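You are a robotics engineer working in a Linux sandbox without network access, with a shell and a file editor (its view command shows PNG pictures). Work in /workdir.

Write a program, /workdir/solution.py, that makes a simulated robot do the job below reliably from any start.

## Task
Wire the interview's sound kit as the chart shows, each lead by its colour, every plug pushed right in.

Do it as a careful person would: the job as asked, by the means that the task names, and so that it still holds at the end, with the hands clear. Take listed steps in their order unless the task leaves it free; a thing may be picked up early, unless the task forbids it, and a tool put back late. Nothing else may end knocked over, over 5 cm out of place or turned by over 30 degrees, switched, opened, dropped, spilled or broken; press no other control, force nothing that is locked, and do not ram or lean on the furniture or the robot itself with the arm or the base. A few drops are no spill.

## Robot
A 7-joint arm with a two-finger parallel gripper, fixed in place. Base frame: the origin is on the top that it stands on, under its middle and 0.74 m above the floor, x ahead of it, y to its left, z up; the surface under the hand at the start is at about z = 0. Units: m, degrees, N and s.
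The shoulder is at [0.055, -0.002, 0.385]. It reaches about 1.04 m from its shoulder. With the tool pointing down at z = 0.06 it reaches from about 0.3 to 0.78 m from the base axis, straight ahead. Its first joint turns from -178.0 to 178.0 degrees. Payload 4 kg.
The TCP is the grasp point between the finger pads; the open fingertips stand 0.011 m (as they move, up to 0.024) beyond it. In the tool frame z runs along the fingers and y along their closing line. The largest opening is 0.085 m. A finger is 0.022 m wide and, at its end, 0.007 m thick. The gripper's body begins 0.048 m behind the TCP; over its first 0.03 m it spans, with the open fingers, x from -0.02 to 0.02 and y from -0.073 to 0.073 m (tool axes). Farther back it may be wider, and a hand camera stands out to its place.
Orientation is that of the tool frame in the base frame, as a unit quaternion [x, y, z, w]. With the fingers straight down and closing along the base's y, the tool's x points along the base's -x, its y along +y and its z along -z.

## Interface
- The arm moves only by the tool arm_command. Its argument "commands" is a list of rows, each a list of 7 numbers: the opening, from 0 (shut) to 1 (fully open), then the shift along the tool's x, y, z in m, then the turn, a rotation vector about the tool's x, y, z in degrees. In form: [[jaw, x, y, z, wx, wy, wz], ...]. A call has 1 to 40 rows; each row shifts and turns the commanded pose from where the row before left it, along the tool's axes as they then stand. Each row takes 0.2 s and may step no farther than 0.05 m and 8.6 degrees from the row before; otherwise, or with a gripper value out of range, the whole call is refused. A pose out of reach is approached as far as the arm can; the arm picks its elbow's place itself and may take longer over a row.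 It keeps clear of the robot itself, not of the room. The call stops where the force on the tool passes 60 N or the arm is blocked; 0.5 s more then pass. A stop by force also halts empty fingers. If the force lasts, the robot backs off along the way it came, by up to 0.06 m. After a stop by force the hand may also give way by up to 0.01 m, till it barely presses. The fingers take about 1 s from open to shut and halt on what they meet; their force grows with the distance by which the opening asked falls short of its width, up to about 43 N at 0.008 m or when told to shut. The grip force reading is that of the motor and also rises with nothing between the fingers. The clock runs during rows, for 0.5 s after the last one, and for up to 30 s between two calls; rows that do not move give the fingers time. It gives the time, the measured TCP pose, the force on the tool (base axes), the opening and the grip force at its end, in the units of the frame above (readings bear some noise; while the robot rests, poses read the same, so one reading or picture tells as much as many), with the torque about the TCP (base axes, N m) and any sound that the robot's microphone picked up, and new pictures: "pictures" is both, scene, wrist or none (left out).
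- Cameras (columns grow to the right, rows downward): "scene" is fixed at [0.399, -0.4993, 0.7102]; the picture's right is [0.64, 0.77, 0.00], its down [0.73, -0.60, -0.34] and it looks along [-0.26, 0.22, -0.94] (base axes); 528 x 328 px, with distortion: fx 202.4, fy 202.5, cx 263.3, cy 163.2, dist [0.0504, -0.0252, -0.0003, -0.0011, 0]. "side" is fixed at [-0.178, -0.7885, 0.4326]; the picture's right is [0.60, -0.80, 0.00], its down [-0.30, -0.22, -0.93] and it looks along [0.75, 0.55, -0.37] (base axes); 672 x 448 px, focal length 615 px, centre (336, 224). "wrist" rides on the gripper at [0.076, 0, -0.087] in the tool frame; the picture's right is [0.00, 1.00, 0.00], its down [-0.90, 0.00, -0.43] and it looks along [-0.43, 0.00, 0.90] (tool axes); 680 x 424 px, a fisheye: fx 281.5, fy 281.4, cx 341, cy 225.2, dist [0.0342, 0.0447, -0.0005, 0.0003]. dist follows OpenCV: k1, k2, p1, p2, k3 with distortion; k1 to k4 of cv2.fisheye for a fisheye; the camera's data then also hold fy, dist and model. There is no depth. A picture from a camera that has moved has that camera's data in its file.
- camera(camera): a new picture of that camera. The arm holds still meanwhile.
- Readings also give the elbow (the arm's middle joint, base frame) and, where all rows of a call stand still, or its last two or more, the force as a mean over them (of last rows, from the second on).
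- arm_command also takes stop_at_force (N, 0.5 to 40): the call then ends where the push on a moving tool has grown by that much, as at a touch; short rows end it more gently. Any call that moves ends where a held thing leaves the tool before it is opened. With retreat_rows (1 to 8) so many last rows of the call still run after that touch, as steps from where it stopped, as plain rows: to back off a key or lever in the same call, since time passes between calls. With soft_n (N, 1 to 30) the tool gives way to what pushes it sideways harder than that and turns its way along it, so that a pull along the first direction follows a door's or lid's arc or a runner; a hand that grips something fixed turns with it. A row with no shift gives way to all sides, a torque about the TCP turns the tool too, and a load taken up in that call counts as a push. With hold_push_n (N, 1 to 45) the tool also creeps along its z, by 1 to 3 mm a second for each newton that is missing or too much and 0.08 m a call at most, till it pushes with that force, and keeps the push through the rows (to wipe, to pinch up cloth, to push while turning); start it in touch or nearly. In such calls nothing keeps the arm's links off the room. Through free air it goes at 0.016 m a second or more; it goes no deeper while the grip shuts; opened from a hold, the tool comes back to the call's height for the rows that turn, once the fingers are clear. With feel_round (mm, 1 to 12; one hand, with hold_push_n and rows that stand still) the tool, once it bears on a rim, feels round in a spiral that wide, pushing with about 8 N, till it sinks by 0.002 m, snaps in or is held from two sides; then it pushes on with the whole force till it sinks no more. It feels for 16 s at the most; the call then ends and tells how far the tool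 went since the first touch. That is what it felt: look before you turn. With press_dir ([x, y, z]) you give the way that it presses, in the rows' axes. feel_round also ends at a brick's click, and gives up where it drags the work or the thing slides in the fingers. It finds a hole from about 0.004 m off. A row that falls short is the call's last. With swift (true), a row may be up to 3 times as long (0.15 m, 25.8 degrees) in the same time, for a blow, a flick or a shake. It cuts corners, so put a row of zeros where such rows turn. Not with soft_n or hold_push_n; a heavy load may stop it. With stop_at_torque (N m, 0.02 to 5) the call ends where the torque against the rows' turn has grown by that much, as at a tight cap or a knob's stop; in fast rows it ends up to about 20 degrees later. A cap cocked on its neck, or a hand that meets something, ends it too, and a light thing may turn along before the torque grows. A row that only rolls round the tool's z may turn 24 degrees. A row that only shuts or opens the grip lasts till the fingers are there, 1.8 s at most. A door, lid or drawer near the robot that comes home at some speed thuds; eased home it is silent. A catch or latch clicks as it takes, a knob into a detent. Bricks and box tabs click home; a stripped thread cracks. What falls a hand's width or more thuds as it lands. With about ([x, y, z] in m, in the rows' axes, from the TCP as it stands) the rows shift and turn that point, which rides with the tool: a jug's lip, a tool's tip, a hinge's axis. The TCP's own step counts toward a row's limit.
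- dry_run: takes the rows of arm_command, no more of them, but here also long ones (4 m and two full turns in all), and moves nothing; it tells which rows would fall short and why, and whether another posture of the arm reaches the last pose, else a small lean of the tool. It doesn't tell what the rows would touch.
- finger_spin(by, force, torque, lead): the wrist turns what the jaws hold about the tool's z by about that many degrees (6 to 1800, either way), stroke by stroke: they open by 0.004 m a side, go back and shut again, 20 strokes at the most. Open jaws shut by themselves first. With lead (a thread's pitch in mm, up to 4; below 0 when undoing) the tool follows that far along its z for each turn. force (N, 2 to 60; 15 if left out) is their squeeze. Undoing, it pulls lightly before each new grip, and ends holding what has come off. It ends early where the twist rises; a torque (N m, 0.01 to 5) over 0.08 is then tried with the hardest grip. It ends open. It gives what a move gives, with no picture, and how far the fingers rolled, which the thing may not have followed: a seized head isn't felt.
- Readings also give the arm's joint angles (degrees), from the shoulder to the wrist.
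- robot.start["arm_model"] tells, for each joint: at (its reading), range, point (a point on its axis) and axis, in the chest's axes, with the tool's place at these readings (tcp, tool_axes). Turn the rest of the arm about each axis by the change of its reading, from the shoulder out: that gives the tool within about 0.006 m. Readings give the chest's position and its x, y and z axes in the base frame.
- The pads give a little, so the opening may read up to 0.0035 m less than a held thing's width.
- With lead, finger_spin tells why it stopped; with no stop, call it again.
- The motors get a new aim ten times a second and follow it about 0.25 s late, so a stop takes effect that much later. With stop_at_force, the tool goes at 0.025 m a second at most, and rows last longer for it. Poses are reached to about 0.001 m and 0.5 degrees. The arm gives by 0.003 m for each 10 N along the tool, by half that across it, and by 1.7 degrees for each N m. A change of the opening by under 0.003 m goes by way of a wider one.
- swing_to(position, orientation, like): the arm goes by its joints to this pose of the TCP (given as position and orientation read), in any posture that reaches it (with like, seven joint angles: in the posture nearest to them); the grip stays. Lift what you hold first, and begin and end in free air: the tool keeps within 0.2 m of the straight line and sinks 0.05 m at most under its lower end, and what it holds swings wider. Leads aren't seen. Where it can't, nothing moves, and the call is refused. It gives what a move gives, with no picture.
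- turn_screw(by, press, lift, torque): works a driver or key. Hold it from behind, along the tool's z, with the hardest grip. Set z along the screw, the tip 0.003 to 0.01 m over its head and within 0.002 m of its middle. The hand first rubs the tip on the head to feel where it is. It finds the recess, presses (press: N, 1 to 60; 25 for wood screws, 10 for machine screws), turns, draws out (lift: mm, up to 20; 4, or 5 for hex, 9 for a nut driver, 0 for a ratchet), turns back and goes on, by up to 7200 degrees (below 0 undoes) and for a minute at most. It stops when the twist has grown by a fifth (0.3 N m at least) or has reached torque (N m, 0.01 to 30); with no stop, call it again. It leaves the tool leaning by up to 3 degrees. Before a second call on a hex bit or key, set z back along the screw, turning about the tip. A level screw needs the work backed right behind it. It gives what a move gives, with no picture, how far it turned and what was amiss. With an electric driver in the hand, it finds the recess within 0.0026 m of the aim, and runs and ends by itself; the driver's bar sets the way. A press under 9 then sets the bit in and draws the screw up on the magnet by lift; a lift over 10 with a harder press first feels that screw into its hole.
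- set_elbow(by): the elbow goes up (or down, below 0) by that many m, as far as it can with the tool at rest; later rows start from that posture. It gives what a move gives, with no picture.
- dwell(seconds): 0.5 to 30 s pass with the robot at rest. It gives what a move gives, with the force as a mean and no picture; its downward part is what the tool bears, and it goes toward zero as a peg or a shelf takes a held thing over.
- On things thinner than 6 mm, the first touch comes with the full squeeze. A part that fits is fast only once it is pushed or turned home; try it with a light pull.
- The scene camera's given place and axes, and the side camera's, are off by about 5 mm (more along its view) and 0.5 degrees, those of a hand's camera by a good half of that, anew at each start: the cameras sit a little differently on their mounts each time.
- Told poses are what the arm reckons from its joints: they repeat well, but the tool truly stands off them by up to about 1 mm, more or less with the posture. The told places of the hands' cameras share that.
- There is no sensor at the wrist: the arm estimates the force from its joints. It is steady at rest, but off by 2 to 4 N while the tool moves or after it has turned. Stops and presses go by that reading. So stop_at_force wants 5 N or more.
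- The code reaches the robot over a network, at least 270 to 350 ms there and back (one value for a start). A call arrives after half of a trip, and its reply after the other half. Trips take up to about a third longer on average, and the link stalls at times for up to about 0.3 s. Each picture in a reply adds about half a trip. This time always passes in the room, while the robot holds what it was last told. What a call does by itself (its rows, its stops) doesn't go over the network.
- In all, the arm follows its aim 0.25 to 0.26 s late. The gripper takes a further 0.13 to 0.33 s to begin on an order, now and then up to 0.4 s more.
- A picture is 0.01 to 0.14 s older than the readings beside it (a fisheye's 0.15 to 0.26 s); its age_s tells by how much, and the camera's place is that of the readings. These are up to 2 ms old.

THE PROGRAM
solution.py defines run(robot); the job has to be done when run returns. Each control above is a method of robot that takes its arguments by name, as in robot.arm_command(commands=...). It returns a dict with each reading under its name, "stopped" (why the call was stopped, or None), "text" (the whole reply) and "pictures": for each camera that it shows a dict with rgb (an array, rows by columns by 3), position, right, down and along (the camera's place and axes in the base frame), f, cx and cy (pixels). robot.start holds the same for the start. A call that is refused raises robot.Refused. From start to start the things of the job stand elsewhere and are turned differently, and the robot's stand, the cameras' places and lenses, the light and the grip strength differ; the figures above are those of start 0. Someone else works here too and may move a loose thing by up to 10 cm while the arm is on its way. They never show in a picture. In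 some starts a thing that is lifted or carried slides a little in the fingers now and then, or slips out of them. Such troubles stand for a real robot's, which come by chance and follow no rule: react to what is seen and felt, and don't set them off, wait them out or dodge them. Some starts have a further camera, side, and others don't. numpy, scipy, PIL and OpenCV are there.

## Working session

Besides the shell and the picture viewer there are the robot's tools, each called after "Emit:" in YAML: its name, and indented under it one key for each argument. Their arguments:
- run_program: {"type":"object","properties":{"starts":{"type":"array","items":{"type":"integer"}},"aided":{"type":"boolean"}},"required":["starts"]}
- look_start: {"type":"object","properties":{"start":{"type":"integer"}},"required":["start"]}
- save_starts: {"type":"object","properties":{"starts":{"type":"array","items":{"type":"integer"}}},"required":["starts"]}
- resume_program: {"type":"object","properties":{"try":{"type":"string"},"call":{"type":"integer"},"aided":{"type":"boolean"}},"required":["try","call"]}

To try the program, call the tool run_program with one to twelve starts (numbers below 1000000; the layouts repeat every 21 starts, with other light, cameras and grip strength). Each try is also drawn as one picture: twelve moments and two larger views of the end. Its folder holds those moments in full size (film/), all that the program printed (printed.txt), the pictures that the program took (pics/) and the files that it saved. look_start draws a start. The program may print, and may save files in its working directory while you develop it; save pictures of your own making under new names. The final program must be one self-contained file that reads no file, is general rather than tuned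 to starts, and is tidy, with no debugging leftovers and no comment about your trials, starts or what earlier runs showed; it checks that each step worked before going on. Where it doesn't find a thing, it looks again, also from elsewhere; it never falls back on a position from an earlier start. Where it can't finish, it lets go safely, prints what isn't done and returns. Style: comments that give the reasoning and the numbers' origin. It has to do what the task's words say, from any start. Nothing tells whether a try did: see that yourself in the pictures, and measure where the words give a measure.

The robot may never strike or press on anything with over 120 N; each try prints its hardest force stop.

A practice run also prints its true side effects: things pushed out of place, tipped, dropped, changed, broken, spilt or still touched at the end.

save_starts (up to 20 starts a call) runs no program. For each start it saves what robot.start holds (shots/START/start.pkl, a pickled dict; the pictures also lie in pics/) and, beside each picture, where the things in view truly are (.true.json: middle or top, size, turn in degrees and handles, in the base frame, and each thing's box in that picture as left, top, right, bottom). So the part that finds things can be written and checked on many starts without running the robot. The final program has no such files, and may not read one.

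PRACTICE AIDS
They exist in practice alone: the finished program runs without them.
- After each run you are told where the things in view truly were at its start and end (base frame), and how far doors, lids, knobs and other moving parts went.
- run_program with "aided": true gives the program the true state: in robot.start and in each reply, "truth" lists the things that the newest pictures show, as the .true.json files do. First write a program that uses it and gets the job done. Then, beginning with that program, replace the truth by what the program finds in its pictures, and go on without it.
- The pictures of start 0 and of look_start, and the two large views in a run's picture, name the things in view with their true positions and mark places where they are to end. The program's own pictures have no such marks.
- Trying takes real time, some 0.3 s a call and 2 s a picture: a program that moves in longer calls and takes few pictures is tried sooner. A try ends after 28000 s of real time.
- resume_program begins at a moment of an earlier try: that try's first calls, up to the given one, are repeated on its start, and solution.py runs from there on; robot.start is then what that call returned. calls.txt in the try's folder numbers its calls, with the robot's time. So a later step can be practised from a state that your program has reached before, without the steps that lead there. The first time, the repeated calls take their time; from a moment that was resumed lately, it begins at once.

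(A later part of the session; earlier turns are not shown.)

View /workdir/runs/021_start699994/film.png

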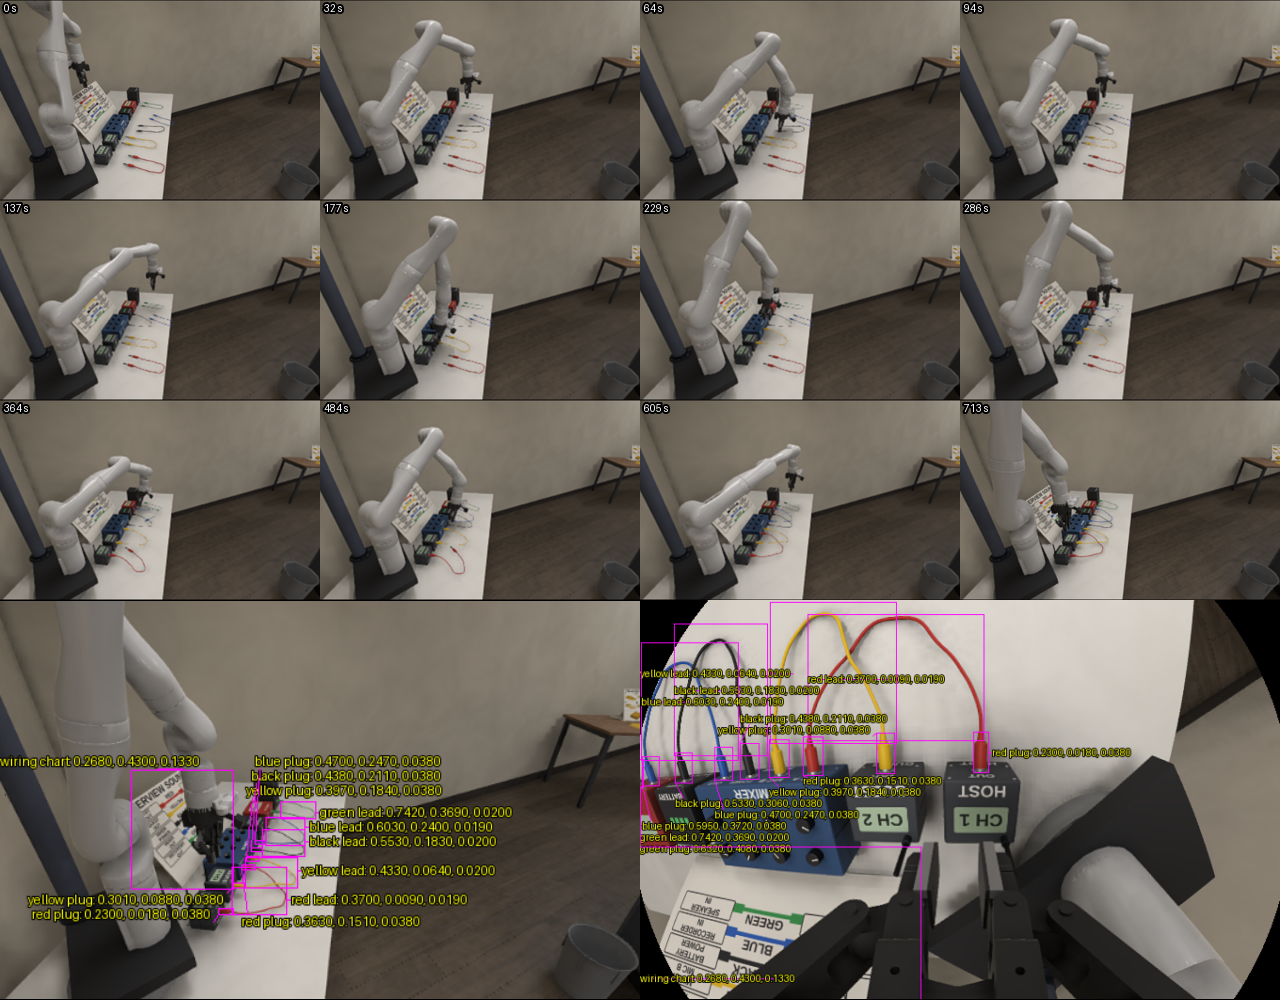

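```bash
cd /workdir && ls runs/021_start699994/pics | tail -20; ls runs/021_start700001/pics | tail -20; tail -15 runs/021_start699994/calls.txt | cut -c1-200; grep -n "def " solution.py | head -120
```

```text
344_wrist.json
344_wrist.png
346_wrist.json
346_wrist.png
348_wrist.json
348_wrist.png
350_wrist.json
350_wrist.png
352_wrist.json
352_wrist.png
364_wrist.json
364_wrist.png
366_wrist.json
366_wrist.png
368_wrist.json
368_wrist.png
370_wrist.json
370_wrist.png
373_wrist.json
373_wrist.png
245_wrist.json
245_wrist.png
247_wrist.json
247_wrist.png
249_wrist.json
249_wrist.png
251_wrist.json
251_wrist.png
253_wrist.json
253_wrist.png
265_wrist.json
265_wrist.png
267_wrist.json
267_wrist.png
270_wrist.json
270_wrist.png
272_wrist.json
272_wrist.png
274_wrist.json
274_wrist.png
314 687.4 s arm_command
315 691.0 s arm_command
316 692.2 s arm_command
317 694.0 s arm_command
318 696.2 s arm_command
319 698.9 s arm_command
320 699.2 s camera
321 701.4 s arm_command
322 701.7 s camera
323 703.7 s arm_command
324 704.1 s camera
325 706.1 s arm_command
326 706.5 s camera
327 712.0 s arm_command
328 712.4 s camera
65:def socket_place(name):
71:def unit(vector):
75:def turn(axis, degrees):
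79:def ahead(heading):
84:def heading_of(direction):
88:def wrap(degrees):
92:def steps(first, last, step):
96:def grid(origin, across, along, across_range, along_range, step):
102:def box_points(box, step):
109:def level_distance(points, others):
125:    def of(cls, axes):
129:    def axes(self):
137:    def at(self, forward):
142:    def tip(self):
146:    def middle(self):
150:    def tail(self):
153:    def radius_at(self, forward):
158:    def local(self, points):
163:    def surface(self):
170:def plug_in(name):
186:def fingertip(gap):
192:def finger_boxes(gap):
204:def hand_points():
222:def hand_is_clear(position, attitude):
232:    def __init__(self, robot):
242:    def shift_frame(self, origin, yaw):
249:    def from_base(self, point):
253:    def position(self):
257:    def axes(self):
261:    def gap(self):
264:    def heard(self, sound):
267:    def wrist(self, position, attitude):
271:    def last_joint(self, position, attitude):
275:    def reaches(self, position, attitude):
280:    def can_stand(self, position, attitude):
283:    def within_reach(self, position, attitude):
288:    def send(self, rows, **options):
298:    def travel(self, *stations, step=0.03, touching=False, **options):
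319:    def heading_near(self, aims):
325:    def move(self, position, attitude=None, **options):
328:    def swing(self, position, attitude):
342:    def set_opening(self, opening):
346:    def picture(self, camera):
355:    def view_of(self, picture):
359:    def look(self):
369:    def __init__(self, picture, position, axes):
376:    def shifted(self, offset):
381:    def project(self, points):
393:    def sample(self, image, points):
403:def blue_and_red(rgb):
413:def rough_kit(views):
437:def nut_match(view, face, step, hole_radius):
452:def socket_row(view):
478:def socket_pixel(view, name):
491:def calibrate(views):
508:    def misfit(values):
531:def find_kit(arm):
582:    def __init__(self, view, position, axes, gap):
615:    def evidence(self, colour, points):
624:def nearest_first(table_views, plug):
628:def sight_lines(camera, plug, points):
638:def plug_outline(view, plug, points):
648:def fit_plug(table_views, plug):
658:    def moved(values):
663:    def misfit(values):
667:    def shown(one):
680:def standing_out(table_views, name):
691:def find_plugs(table_views, lead):
722:def find_cables(table_views):
747:def look_along(arm, stations):
760:    def __init__(self, table_views, seated):
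778:    def free_sockets(self, lead):
781:    def mate_of(self, plug):
787:    def foreign_to(self, plug):
812:    def attitude(self):
816:    def width(self):
821:    def opening(self):
826:    def position(self):
835:    def hover(self):
838:    def meets(self, points):
851:def cost_of(option):
855:def nearby(points, plug):
859:def insertion_attitude(arm, pitch, name):
870:def clean_grasp(arm, scene, plug, name):
893:def moving_grasps(arm, scene, plug, tried):
930:def cable_course(plug, mate):
946:def insertions(arm, scene):
977:def better_place(arm, scene, grasp, least_way, keep_off=None):
1028:def shifts(arm, scene, plug, tried, keep_off):
1064:def let_go(arm, opening):
1072:def take(arm, grasp):
1098:def holds(arm, grasp):
1103:def put_down(arm, grasp, height):
1115:    def __init__(self, arm, plug, name, attitude):
1123:    def tip(self):
1127:    def station(self, tip):
1130:    def carry(self):
1140:    def push(self, start, end, force):
1145:    def find_hole(self, first_aim):
1164:    def push_home(self):
1179:    def withdraw(self):
1187:    def __init__(self, arm):
1197:    def insert(self, grasp, name):
1227:    def shift(self, scene, plugs, keep_off=None):
1240:    def step(self, scene):
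1258:    def inspect(self):
1276:    def push_again(self, name, short):
1295:    def work(self):
1311:def run(robot):
```

```bash
cd /workdir && sed -n 1,64p solution.py && sed -n 1110,1327p solution.py
```

```text
"""Wire the interview's sound kit as its chart shows.

The six devices stand in one straight row with their sockets to the front.  The program
finds that row and calibrates the hand camera on its sockets.  Then, step by step, it
surveys the table, grips the plug that is easiest to get and pushes it into its socket
until it snaps.  Plugs that lie awkwardly are first moved to a better place.  At the end
it looks at all ten, and mends what has come loose.

Lengths are in m, angles in degrees, forces in N.  Once the row is found, everything is
reckoned in the kit's frame: the origin is on the table under the middle of the mixer's
sockets, x runs along the row from host to speaker, y points into the sockets, z up.
"""
import itertools
from collections import Counter, namedtuple

import cv2
import numpy as np
from scipy.ndimage import maximum_filter
from scipy.optimize import least_squares
from scipy.spatial import KDTree
from scipy.spatial.transform import Rotation

# ---------------------------------------------------------------------------- the kit

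# Sizes of the kit, measured in rectified pictures of the hand camera.
SOCKET_HEIGHT = 0.038
SOCKET_X = {'HOST OUT': -0.260, 'GUEST OUT': -0.160, 'MIXER MIC A': -0.072,
            'MIXER MIC B': -0.024, 'MIXER POWER': 0.024, 'MIXER OUT': 0.072,
            'BATTERY POWER': 0.160, 'RECORDER IN': 0.249, 'RECORDER OUT': 0.301,
            'SPEAKER IN': 0.400}

# The chart, row by row, with each lead's plugs: radius of the body, radius and length of
# the pin (6.35 mm jack, 5.5 mm power plug, 3.5 mm jack).
Lead = namedtuple('Lead', 'colour sockets radius pin_radius pin_length')
CHART = (Lead('red', ('HOST OUT', 'MIXER MIC A'), 0.007, 0.0032, 0.030),
         Lead('yellow', ('GUEST OUT', 'MIXER MIC B'), 0.007, 0.0032, 0.030),
         Lead('black', ('MIXER POWER', 'BATTERY POWER'), 0.006, 0.0027, 0.010),
         Lead('blue', ('MIXER OUT', 'RECORDER IN'), 0.006, 0.0018, 0.014),
         Lead('green', ('RECORDER OUT', 'SPEAKER IN'), 0.006, 0.0018, 0.014))
LEAD_OF = {name: lead for lead in CHART for name in lead.sockets}

# Backward from a plug's shoulder (where the pin begins): the metal collar, the coloured
# body and the tapered boot end at these distances.
COLLAR_END, BODY_END, BOOT_END = 0.0025, 0.030, 0.041
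CABLE_RADIUS, CABLE_LENGTH = 0.002, 0.34

# Boxes as (lowest corner, highest corner).
MIXER = ((-0.100, 0.001, 0), (0.100, 0.122, 0.070))
RECORDER = ((0.220, 0.001, 0), (0.330, 0.100, 0.070))
DEVICES = (((-0.297, 0.001, 0), (-0.223, 0.072, 0.070)),    # host
           ((-0.197, 0.001, 0), (-0.123, 0.072, 0.070)),    # guest
           MIXER,
           ((0.123, 0.001, 0), (0.197, 0.090, 0.070)),      # battery
           RECORDER,
           ((0.355, 0.001, 0), (0.445, 0.090, 0.152)))      # speaker
OBSTACLES = np.array(DEVICES + (
    ((-0.297, 0.050, 0), (-0.123, 0.072, 0.150)),           # the two aerials
    ((-0.090, 0.035, 0), (0.090, 0.110, 0.092)),            # the mixer's knobs
    ((-0.300, 0.140, 0), (0.300, 0.400, 0.270))))           # the chart
TABLE_FRONT = -0.31

X, Y, UP = np.eye(3)




class HeldPlug:
    """A plug in the fingers, and what the hand does with it at a socket."""

    def __init__(self, arm, plug, name, attitude):
        self.arm, self.name, self.attitude = arm, name, attitude
        # The pads centre the plug and turn it parallel to themselves.
        self.tip_in_tool = (plug.tip - arm.position) @ arm.axes * [1, 0, 1]
        self.home = plug.lead.pin_length
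        self.snapped = False

    @property
    def tip(self):
        """Where the pin's tip is, from the socket's mouth."""
        return self.arm.position + self.arm.axes @ self.tip_in_tool - socket_place(self.name)

    def station(self, tip):
        return socket_place(self.name) + tip - self.attitude.axes() @ self.tip_in_tool, self.attitude

    def carry(self):
        """Bring the pin before its socket; True if nothing held it up."""
        start, before = self.arm.position, self.station(-0.008 * Y)[0]
        height = before[2] + CARRY_HEIGHT - SOCKET_HEIGHT
        lifted = start - self.arm.axes[:, 2] * 0.02
        return self.arm.travel((lifted, None),
                               (np.array([lifted[0], min(lifted[1], CARRY_LINE), height]), None),
                               (np.array([before[0], CARRY_LINE, height]), self.attitude),
                               (before, None), step=0.006, stop_at_force=GUARD)

    def push(self, start, end, force):
        """Drive the tip from start toward end with at most that force, and listen."""
        self.arm.travel(self.station(start), self.station(end), step=0.003, touching=True, stop_at_force=force)
        self.snapped = self.snapped or self.arm.heard('snap')

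    def find_hole(self, first_aim):
        """Poke at the socket until the pin goes in; True if it did.

        A poke of 12 N overcomes the hole's friction (5 N) but does no harm on the rim, where
        the pads yield by under 0.003.  Straight pokes, unlike rubbing, do not turn the plug
        in the fingers.
        """
        clear = -0.004 * Y
        for offset in POKES:
            aim = first_aim + offset
            self.arm.travel(self.station(self.tip * [1, 0, 1] + clear), self.station(aim + clear))
            if self.arm.gap < 0.008:
                # No plug's body is that thin: it has been lost.
                break
            self.push(aim + clear, aim + 12 * ARM_GIVE * Y, SEATING_FORCE)
            if self.tip[1] > 0.003 or self.snapped:
                return True
        return False

    def push_home(self):
        """Push until the plug snaps over its catch or the hand is as far as home; True if so.

        A plug whose cable lies over another lead is gripped a few degrees nose down, and a
        push bends the hand the same way.  The pin then jams, so a push that stalls is
        followed by one with the nose raised.
        """
        level, line = self.attitude, self.tip * [1, 0, 1]
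        for rise, force in PUSHES:
            self.attitude = level._replace(pitch=level.pitch + rise)
            self.push(line + self.tip[1] * Y, line + (self.home + ARM_GIVE * force) * Y, force)
            if self.snapped or self.tip[1] > self.home - 0.0015:
                return True
        return False

    def withdraw(self):
        """Draw the pin straight back, clear of the socket."""
        self.arm.travel(self.station(self.tip * [1, 0, 1] - 0.03 * Y), step=0.005)


class Job:
    """Takes the steps one by one, each from a fresh look at the table."""

    def __init__(self, arm):
        self.arm = arm
        self.seated = set()
        self.pushed_again = set()
        # Where the holes turned out to be: the next pin is aimed at their median.
        self.hole_offsets = [np.zeros(3)]
        # For each colour since its last success: failed tries, and the grasps by which it was moved.
        self.failures = Counter()
        self.shifted = {colour: [] for colour in COLOURS}

    def insert(self, grasp, name):
        """Put the plug into that socket; True if it is home."""
        arm = self.arm
        grasp = take(arm, grasp)
        if not grasp:
            return False
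        if not holds(arm, grasp):
            let_go(arm, grasp.opening)
            return False
        held = HeldPlug(arm, grasp.plug, name, insertion_attitude(arm, grasp.pitch, name))
        if held.carry() and holds(arm, grasp):
            if held.find_hole(np.median(self.hole_offsets, 0)):
                offset = held.tip * [1, 0, 1]
                if held.push_home():
                    self.hole_offsets.append(offset)
                    let_go(arm, grasp.opening)
                    self.seated.add(name)
                    if not held.snapped:
                        # The plug may only have slid in the fingers.
                        self.inspect()
                    return name in self.seated
            held.withdraw()
        # The plug has shifted in the fingers or something is in its way: lay it back, to be
        # gripped afresh.
        if arm.gap > 0.002:
            put_down(arm, grasp, CARRY_HEIGHT)
        else:
            let_go(arm, grasp.opening)
        return False

    def shift(self, scene, plugs, keep_off=None):
        """Move one of these plugs to a better place; False if none can be gripped."""
        options = [option for plug in plugs
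                   for option in shifts(self.arm, scene, plug, self.shifted[plug.lead.colour], keep_off)]
        if not options:
            return False
        _, grasp, placed = min(options, key=cost_of)
        self.shifted[grasp.plug.lead.colour].append(grasp)
        self.failures[grasp.plug.lead.colour] = 0
        if take(self.arm, grasp):
            put_down(self.arm, placed, 0.016)
        return True

    def step(self, scene):
        """Do the most promising thing; False if there is nothing to be done."""
        # After two failures at one place, a plug is tried at another.
        options = [option for option in insertions(self.arm, scene)
                   if self.failures[option.grasp.plug.lead.colour] < 2]
        if not options:
            return self.shift(scene, scene.plugs)
        best = min(options, key=cost_of)
        in_the_way = [plug for plug in best.hindered if len(self.shifted[plug.lead.colour]) < 2]
        if self.shift(scene, in_the_way, best.course):
            return True
        colour = best.grasp.plug.lead.colour
        if self.insert(best.grasp, best.name):
            self.failures[colour], self.shifted[colour] = 0, []
        else:
            self.failures[colour] += 1
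        return True

    def inspect(self):
        """Look at the row from straight above, push home what stands out and forget what
        has come out; True if no plug that was put in needed either."""
        views = look_along(self.arm, SURVEY_STATIONS * [1, 0, 1])
        all_home = True
        for name in sorted(self.seated, key=SOCKET_X.get):
            plug, misfit = fit_plug(views, plug_in(name))
            short = standing_out(views, name)
            if misfit == HIDDEN:
                continue
            if misfit > 0.5 or abs(plug.shoulder[0] - SOCKET_X[name]) > 0.005:
                self.seated.remove(name)
                all_home = False
            elif short > (SURELY_OUT if name in self.pushed_again else PERHAPS_OUT):
                self.push_again(name, short)
                all_home = False
        return all_home

    def push_again(self, name, short):
        """Push home the plug that stands out of this socket by that much.

        The fingers shut on its boot, just behind the body, and then bear on the body's
        back, so that the push does not depend on their friction.
        """
        self.pushed_again.add(name)
        arm, home = self.arm, plug_in(name)
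        plug = home._replace(shoulder=home.at(-short - 0.001))
        attitude = next(filter(None, (insertion_attitude(arm, pitch, name) for pitch in HOLDS)))
        along = attitude.axes()[:, 2]
        position = plug.at(-BODY_END - PAD_HALF_WIDTH - 0.002) - (fingertip(0.008) - 0.005) * along
        arm.opening = opening = 2 * plug.lead.radius + 0.006
        arm.travel((position - 0.14 * along, attitude), (position - 0.03 * along, None))
        if arm.move(position, step=0.005, stop_at_force=GUARD):
            arm.set_opening(0)
            HeldPlug(arm, plug, name, attitude).push_home()
        let_go(arm, opening)

    def work(self):
        """True once all plugs have been seen to be home."""
        idle = 0
        for _ in range(STEP_LIMIT):
            if len(self.seated) == len(SOCKET_X):
                if self.inspect():
                    return True
                continue
            # When a survey has led nowhere, the next is made from other places.
            stations = SURVEY_STATIONS + [(0, 0, 0), (0.06, 0.04, -0.03), (-0.06, -0.06, 0.03)][idle % 3]
            idle = 0 if self.step(Scene(look_along(self.arm, stations), self.seated)) else idle + 1
            if idle == 6:
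                break
        return False


def run(robot):
    arm = Arm(robot)
    job = Job(arm)
    try:
        if not find_kit(arm):
            print('Not done: the sound kit was not found.')
            return
        done = job.work()
    except robot.Refused as refusal:
        print('The robot refused a move:', refusal)
        let_go(arm, max(arm.opening, 0.03))
        done = False
    missing = [f'{LEAD_OF[name].colour} into {name}' for name in SOCKET_X if name not in job.seated]
    if done:
        print('All ten plugs are home.')
    else:
        print('Not done:', ', '.join(missing) or 'a plug may not be fully home')
```

```bash
cd /workdir && python3 - <<'E'
from PIL import Image
import glob
rows=[]
for r,ids in (('021_start699994',(364,366,368,370)),('021_start700001',(265,267,270,272))):
    rows.append([Image.open(f'runs/{r}/pics/{i}_wrist.png').convert('RGB') for i in ids])
W,H=680,424
for k,row in enumerate(rows):
    im=Image.new('RGB',(2*W,2*H))
    for j,p in enumerate(row): im.paste(p,((j%2)*W,(j//2)*H))
    im.save(f'/tmp/endview{k}.png')
E
```

```text
(no output)
```

View /tmp/endview0.png

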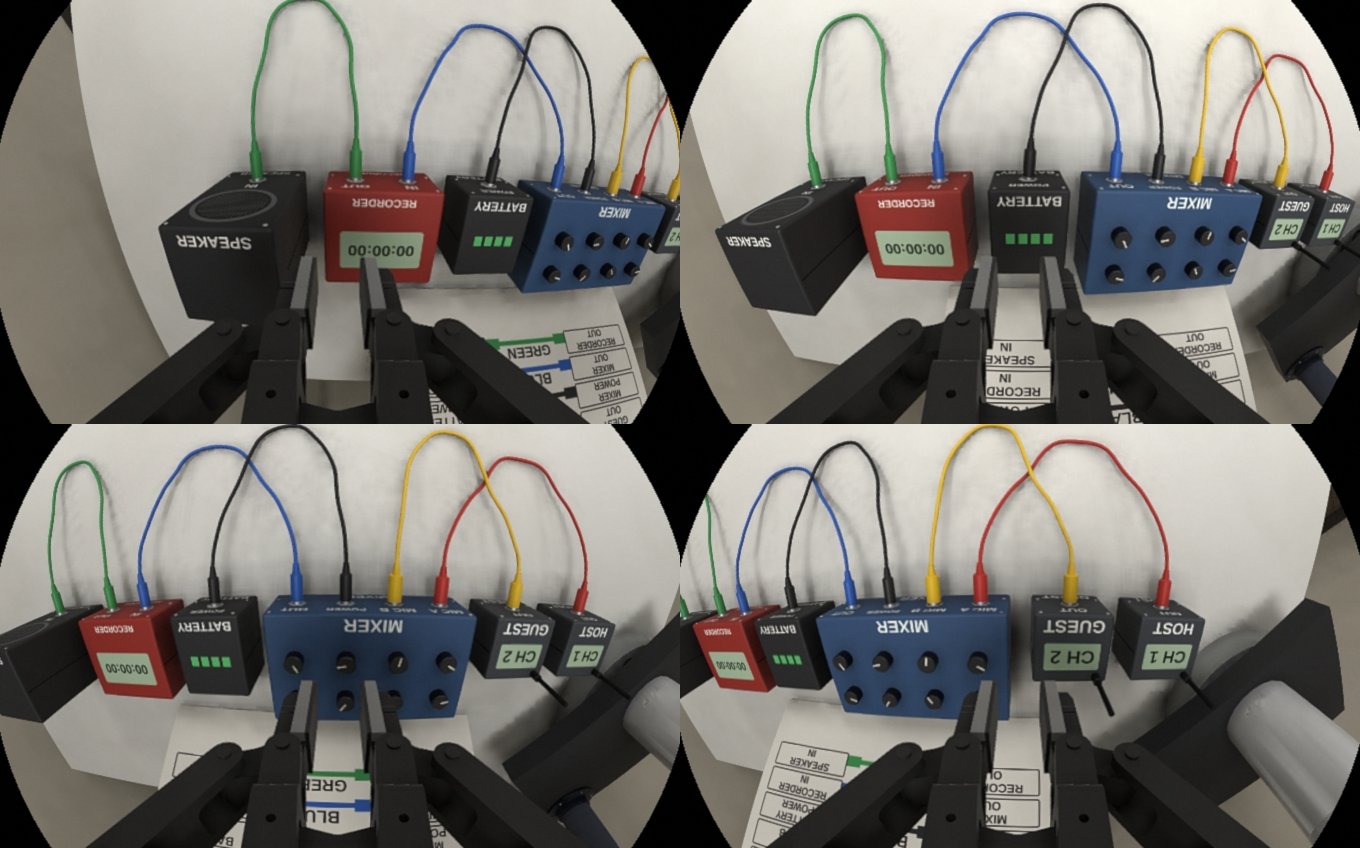

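View /tmp/endview1.png

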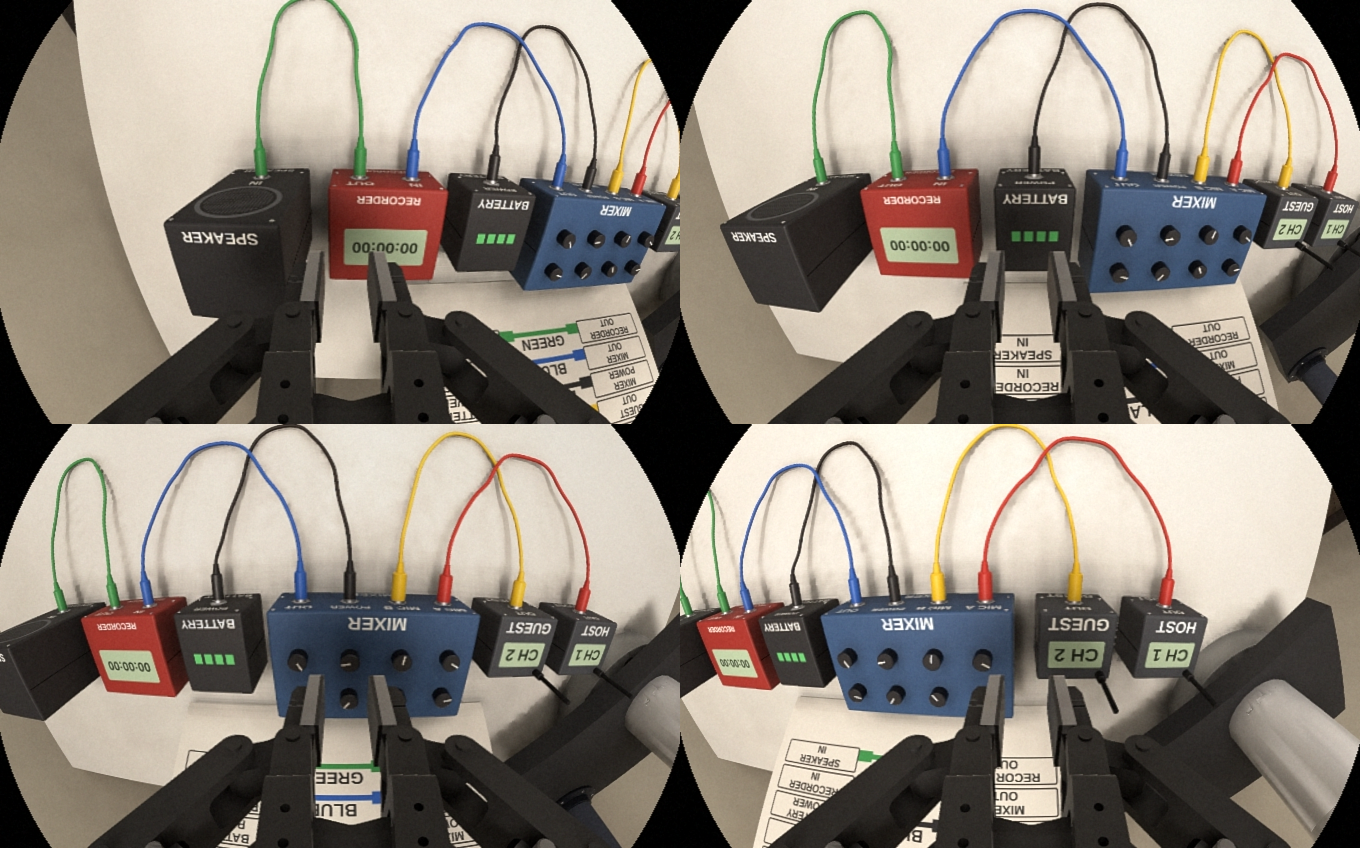

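```bash
cd /workdir && python3 - <<'E'
from PIL import Image, ImageDraw
import glob,re,json
import numpy as np
out=Image.new('RGB',(1440,3*300))
def last4(r):
    f=sorted(glob.glob(f'runs/{r}/pics/*_wrist.png'),key=lambda s:int(re.findall(r'(\d+)_wrist',s)[0]))
    return f[-5:]
for k,r in enumerate(('021_start699994','021_start700001','021_start700005')):
    fs=last4(r); print(r,fs)
    for j,f in enumerate(fs[:3]):
        im=Image.open(f).convert('RGB')
        c={0:(494,165),1:(352,160),2:(216,162)}[j]
        crop=im.crop((c[0]-48,c[1]-30,c[0]+48,c[1]+30)).resize((480,300),Image.BICUBIC)
        a=np.asarray(crop)/255.; crop=Image.fromarray((255*a**0.6).astype('uint8'))
        ImageDraw.Draw(crop).text((4,4),r,fill=(255,0,0))
        out.paste(crop,(j*480,k*300))
out.save('/tmp/zoom_batt.png')
E
```

```text
021_start699994 ['runs/021_start699994/pics/364_wrist.png', 'runs/021_start699994/pics/366_wrist.png', 'runs/021_start699994/pics/368_wrist.png', 'runs/021_start699994/pics/370_wrist.png', 'runs/021_start699994/pics/373_wrist.png']
021_start700001 ['runs/021_start700001/pics/265_wrist.png', 'runs/021_start700001/pics/267_wrist.png', 'runs/021_start700001/pics/270_wrist.png', 'runs/021_start700001/pics/272_wrist.png', 'runs/021_start700001/pics/274_wrist.png']
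021_start700005 ['runs/021_start700005/pics/305_wrist.png', 'runs/021_start700005/pics/307_wrist.png', 'runs/021_start700005/pics/309_wrist.png', 'runs/021_start700005/pics/311_wrist.png', 'runs/021_start700005/pics/313_wrist.png']
```

View /tmp/zoom_batt.png

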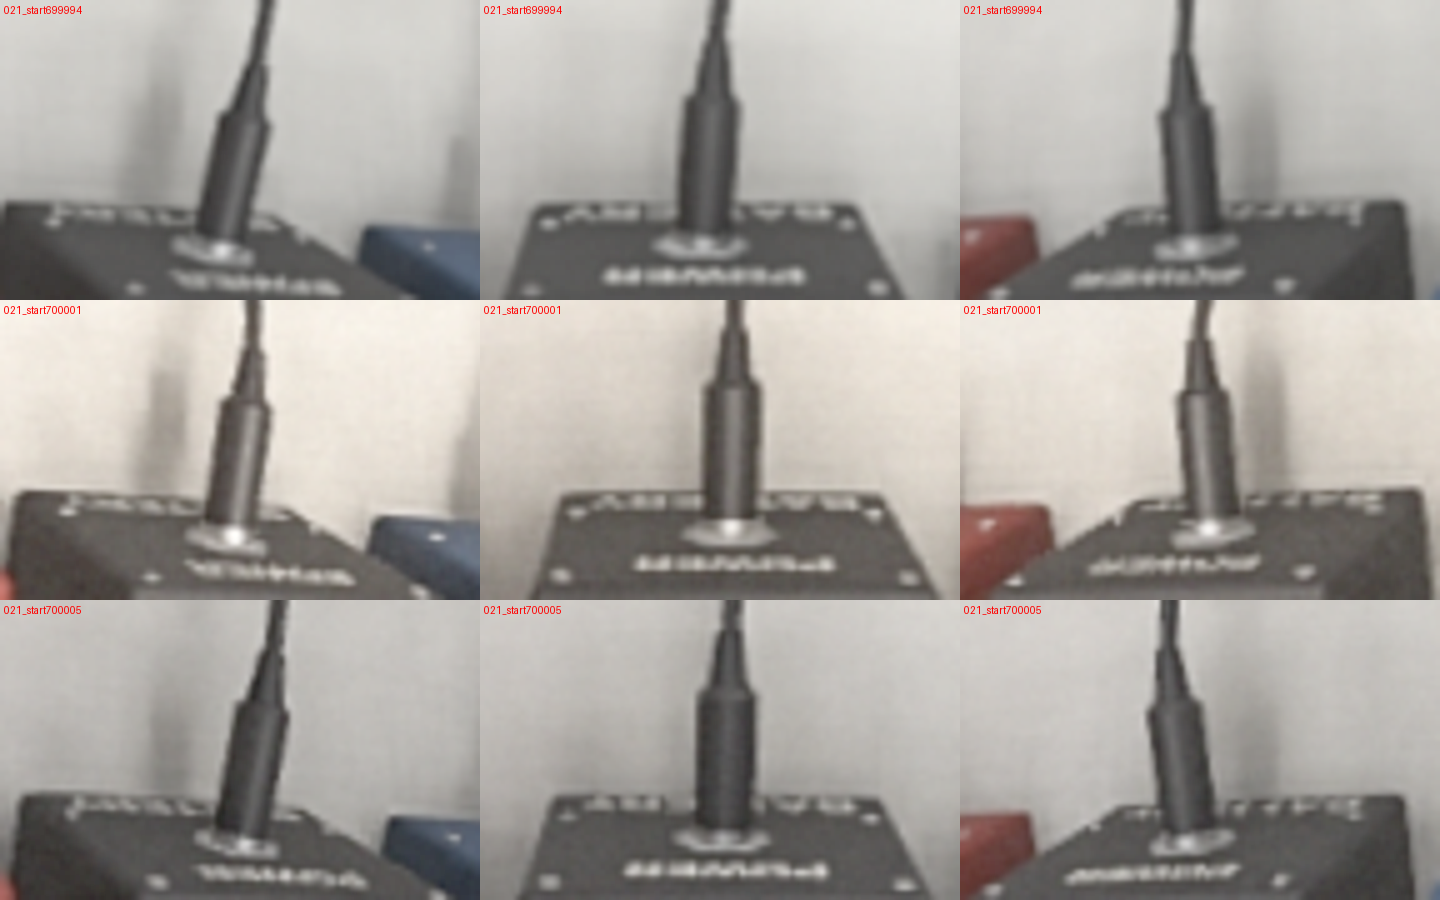

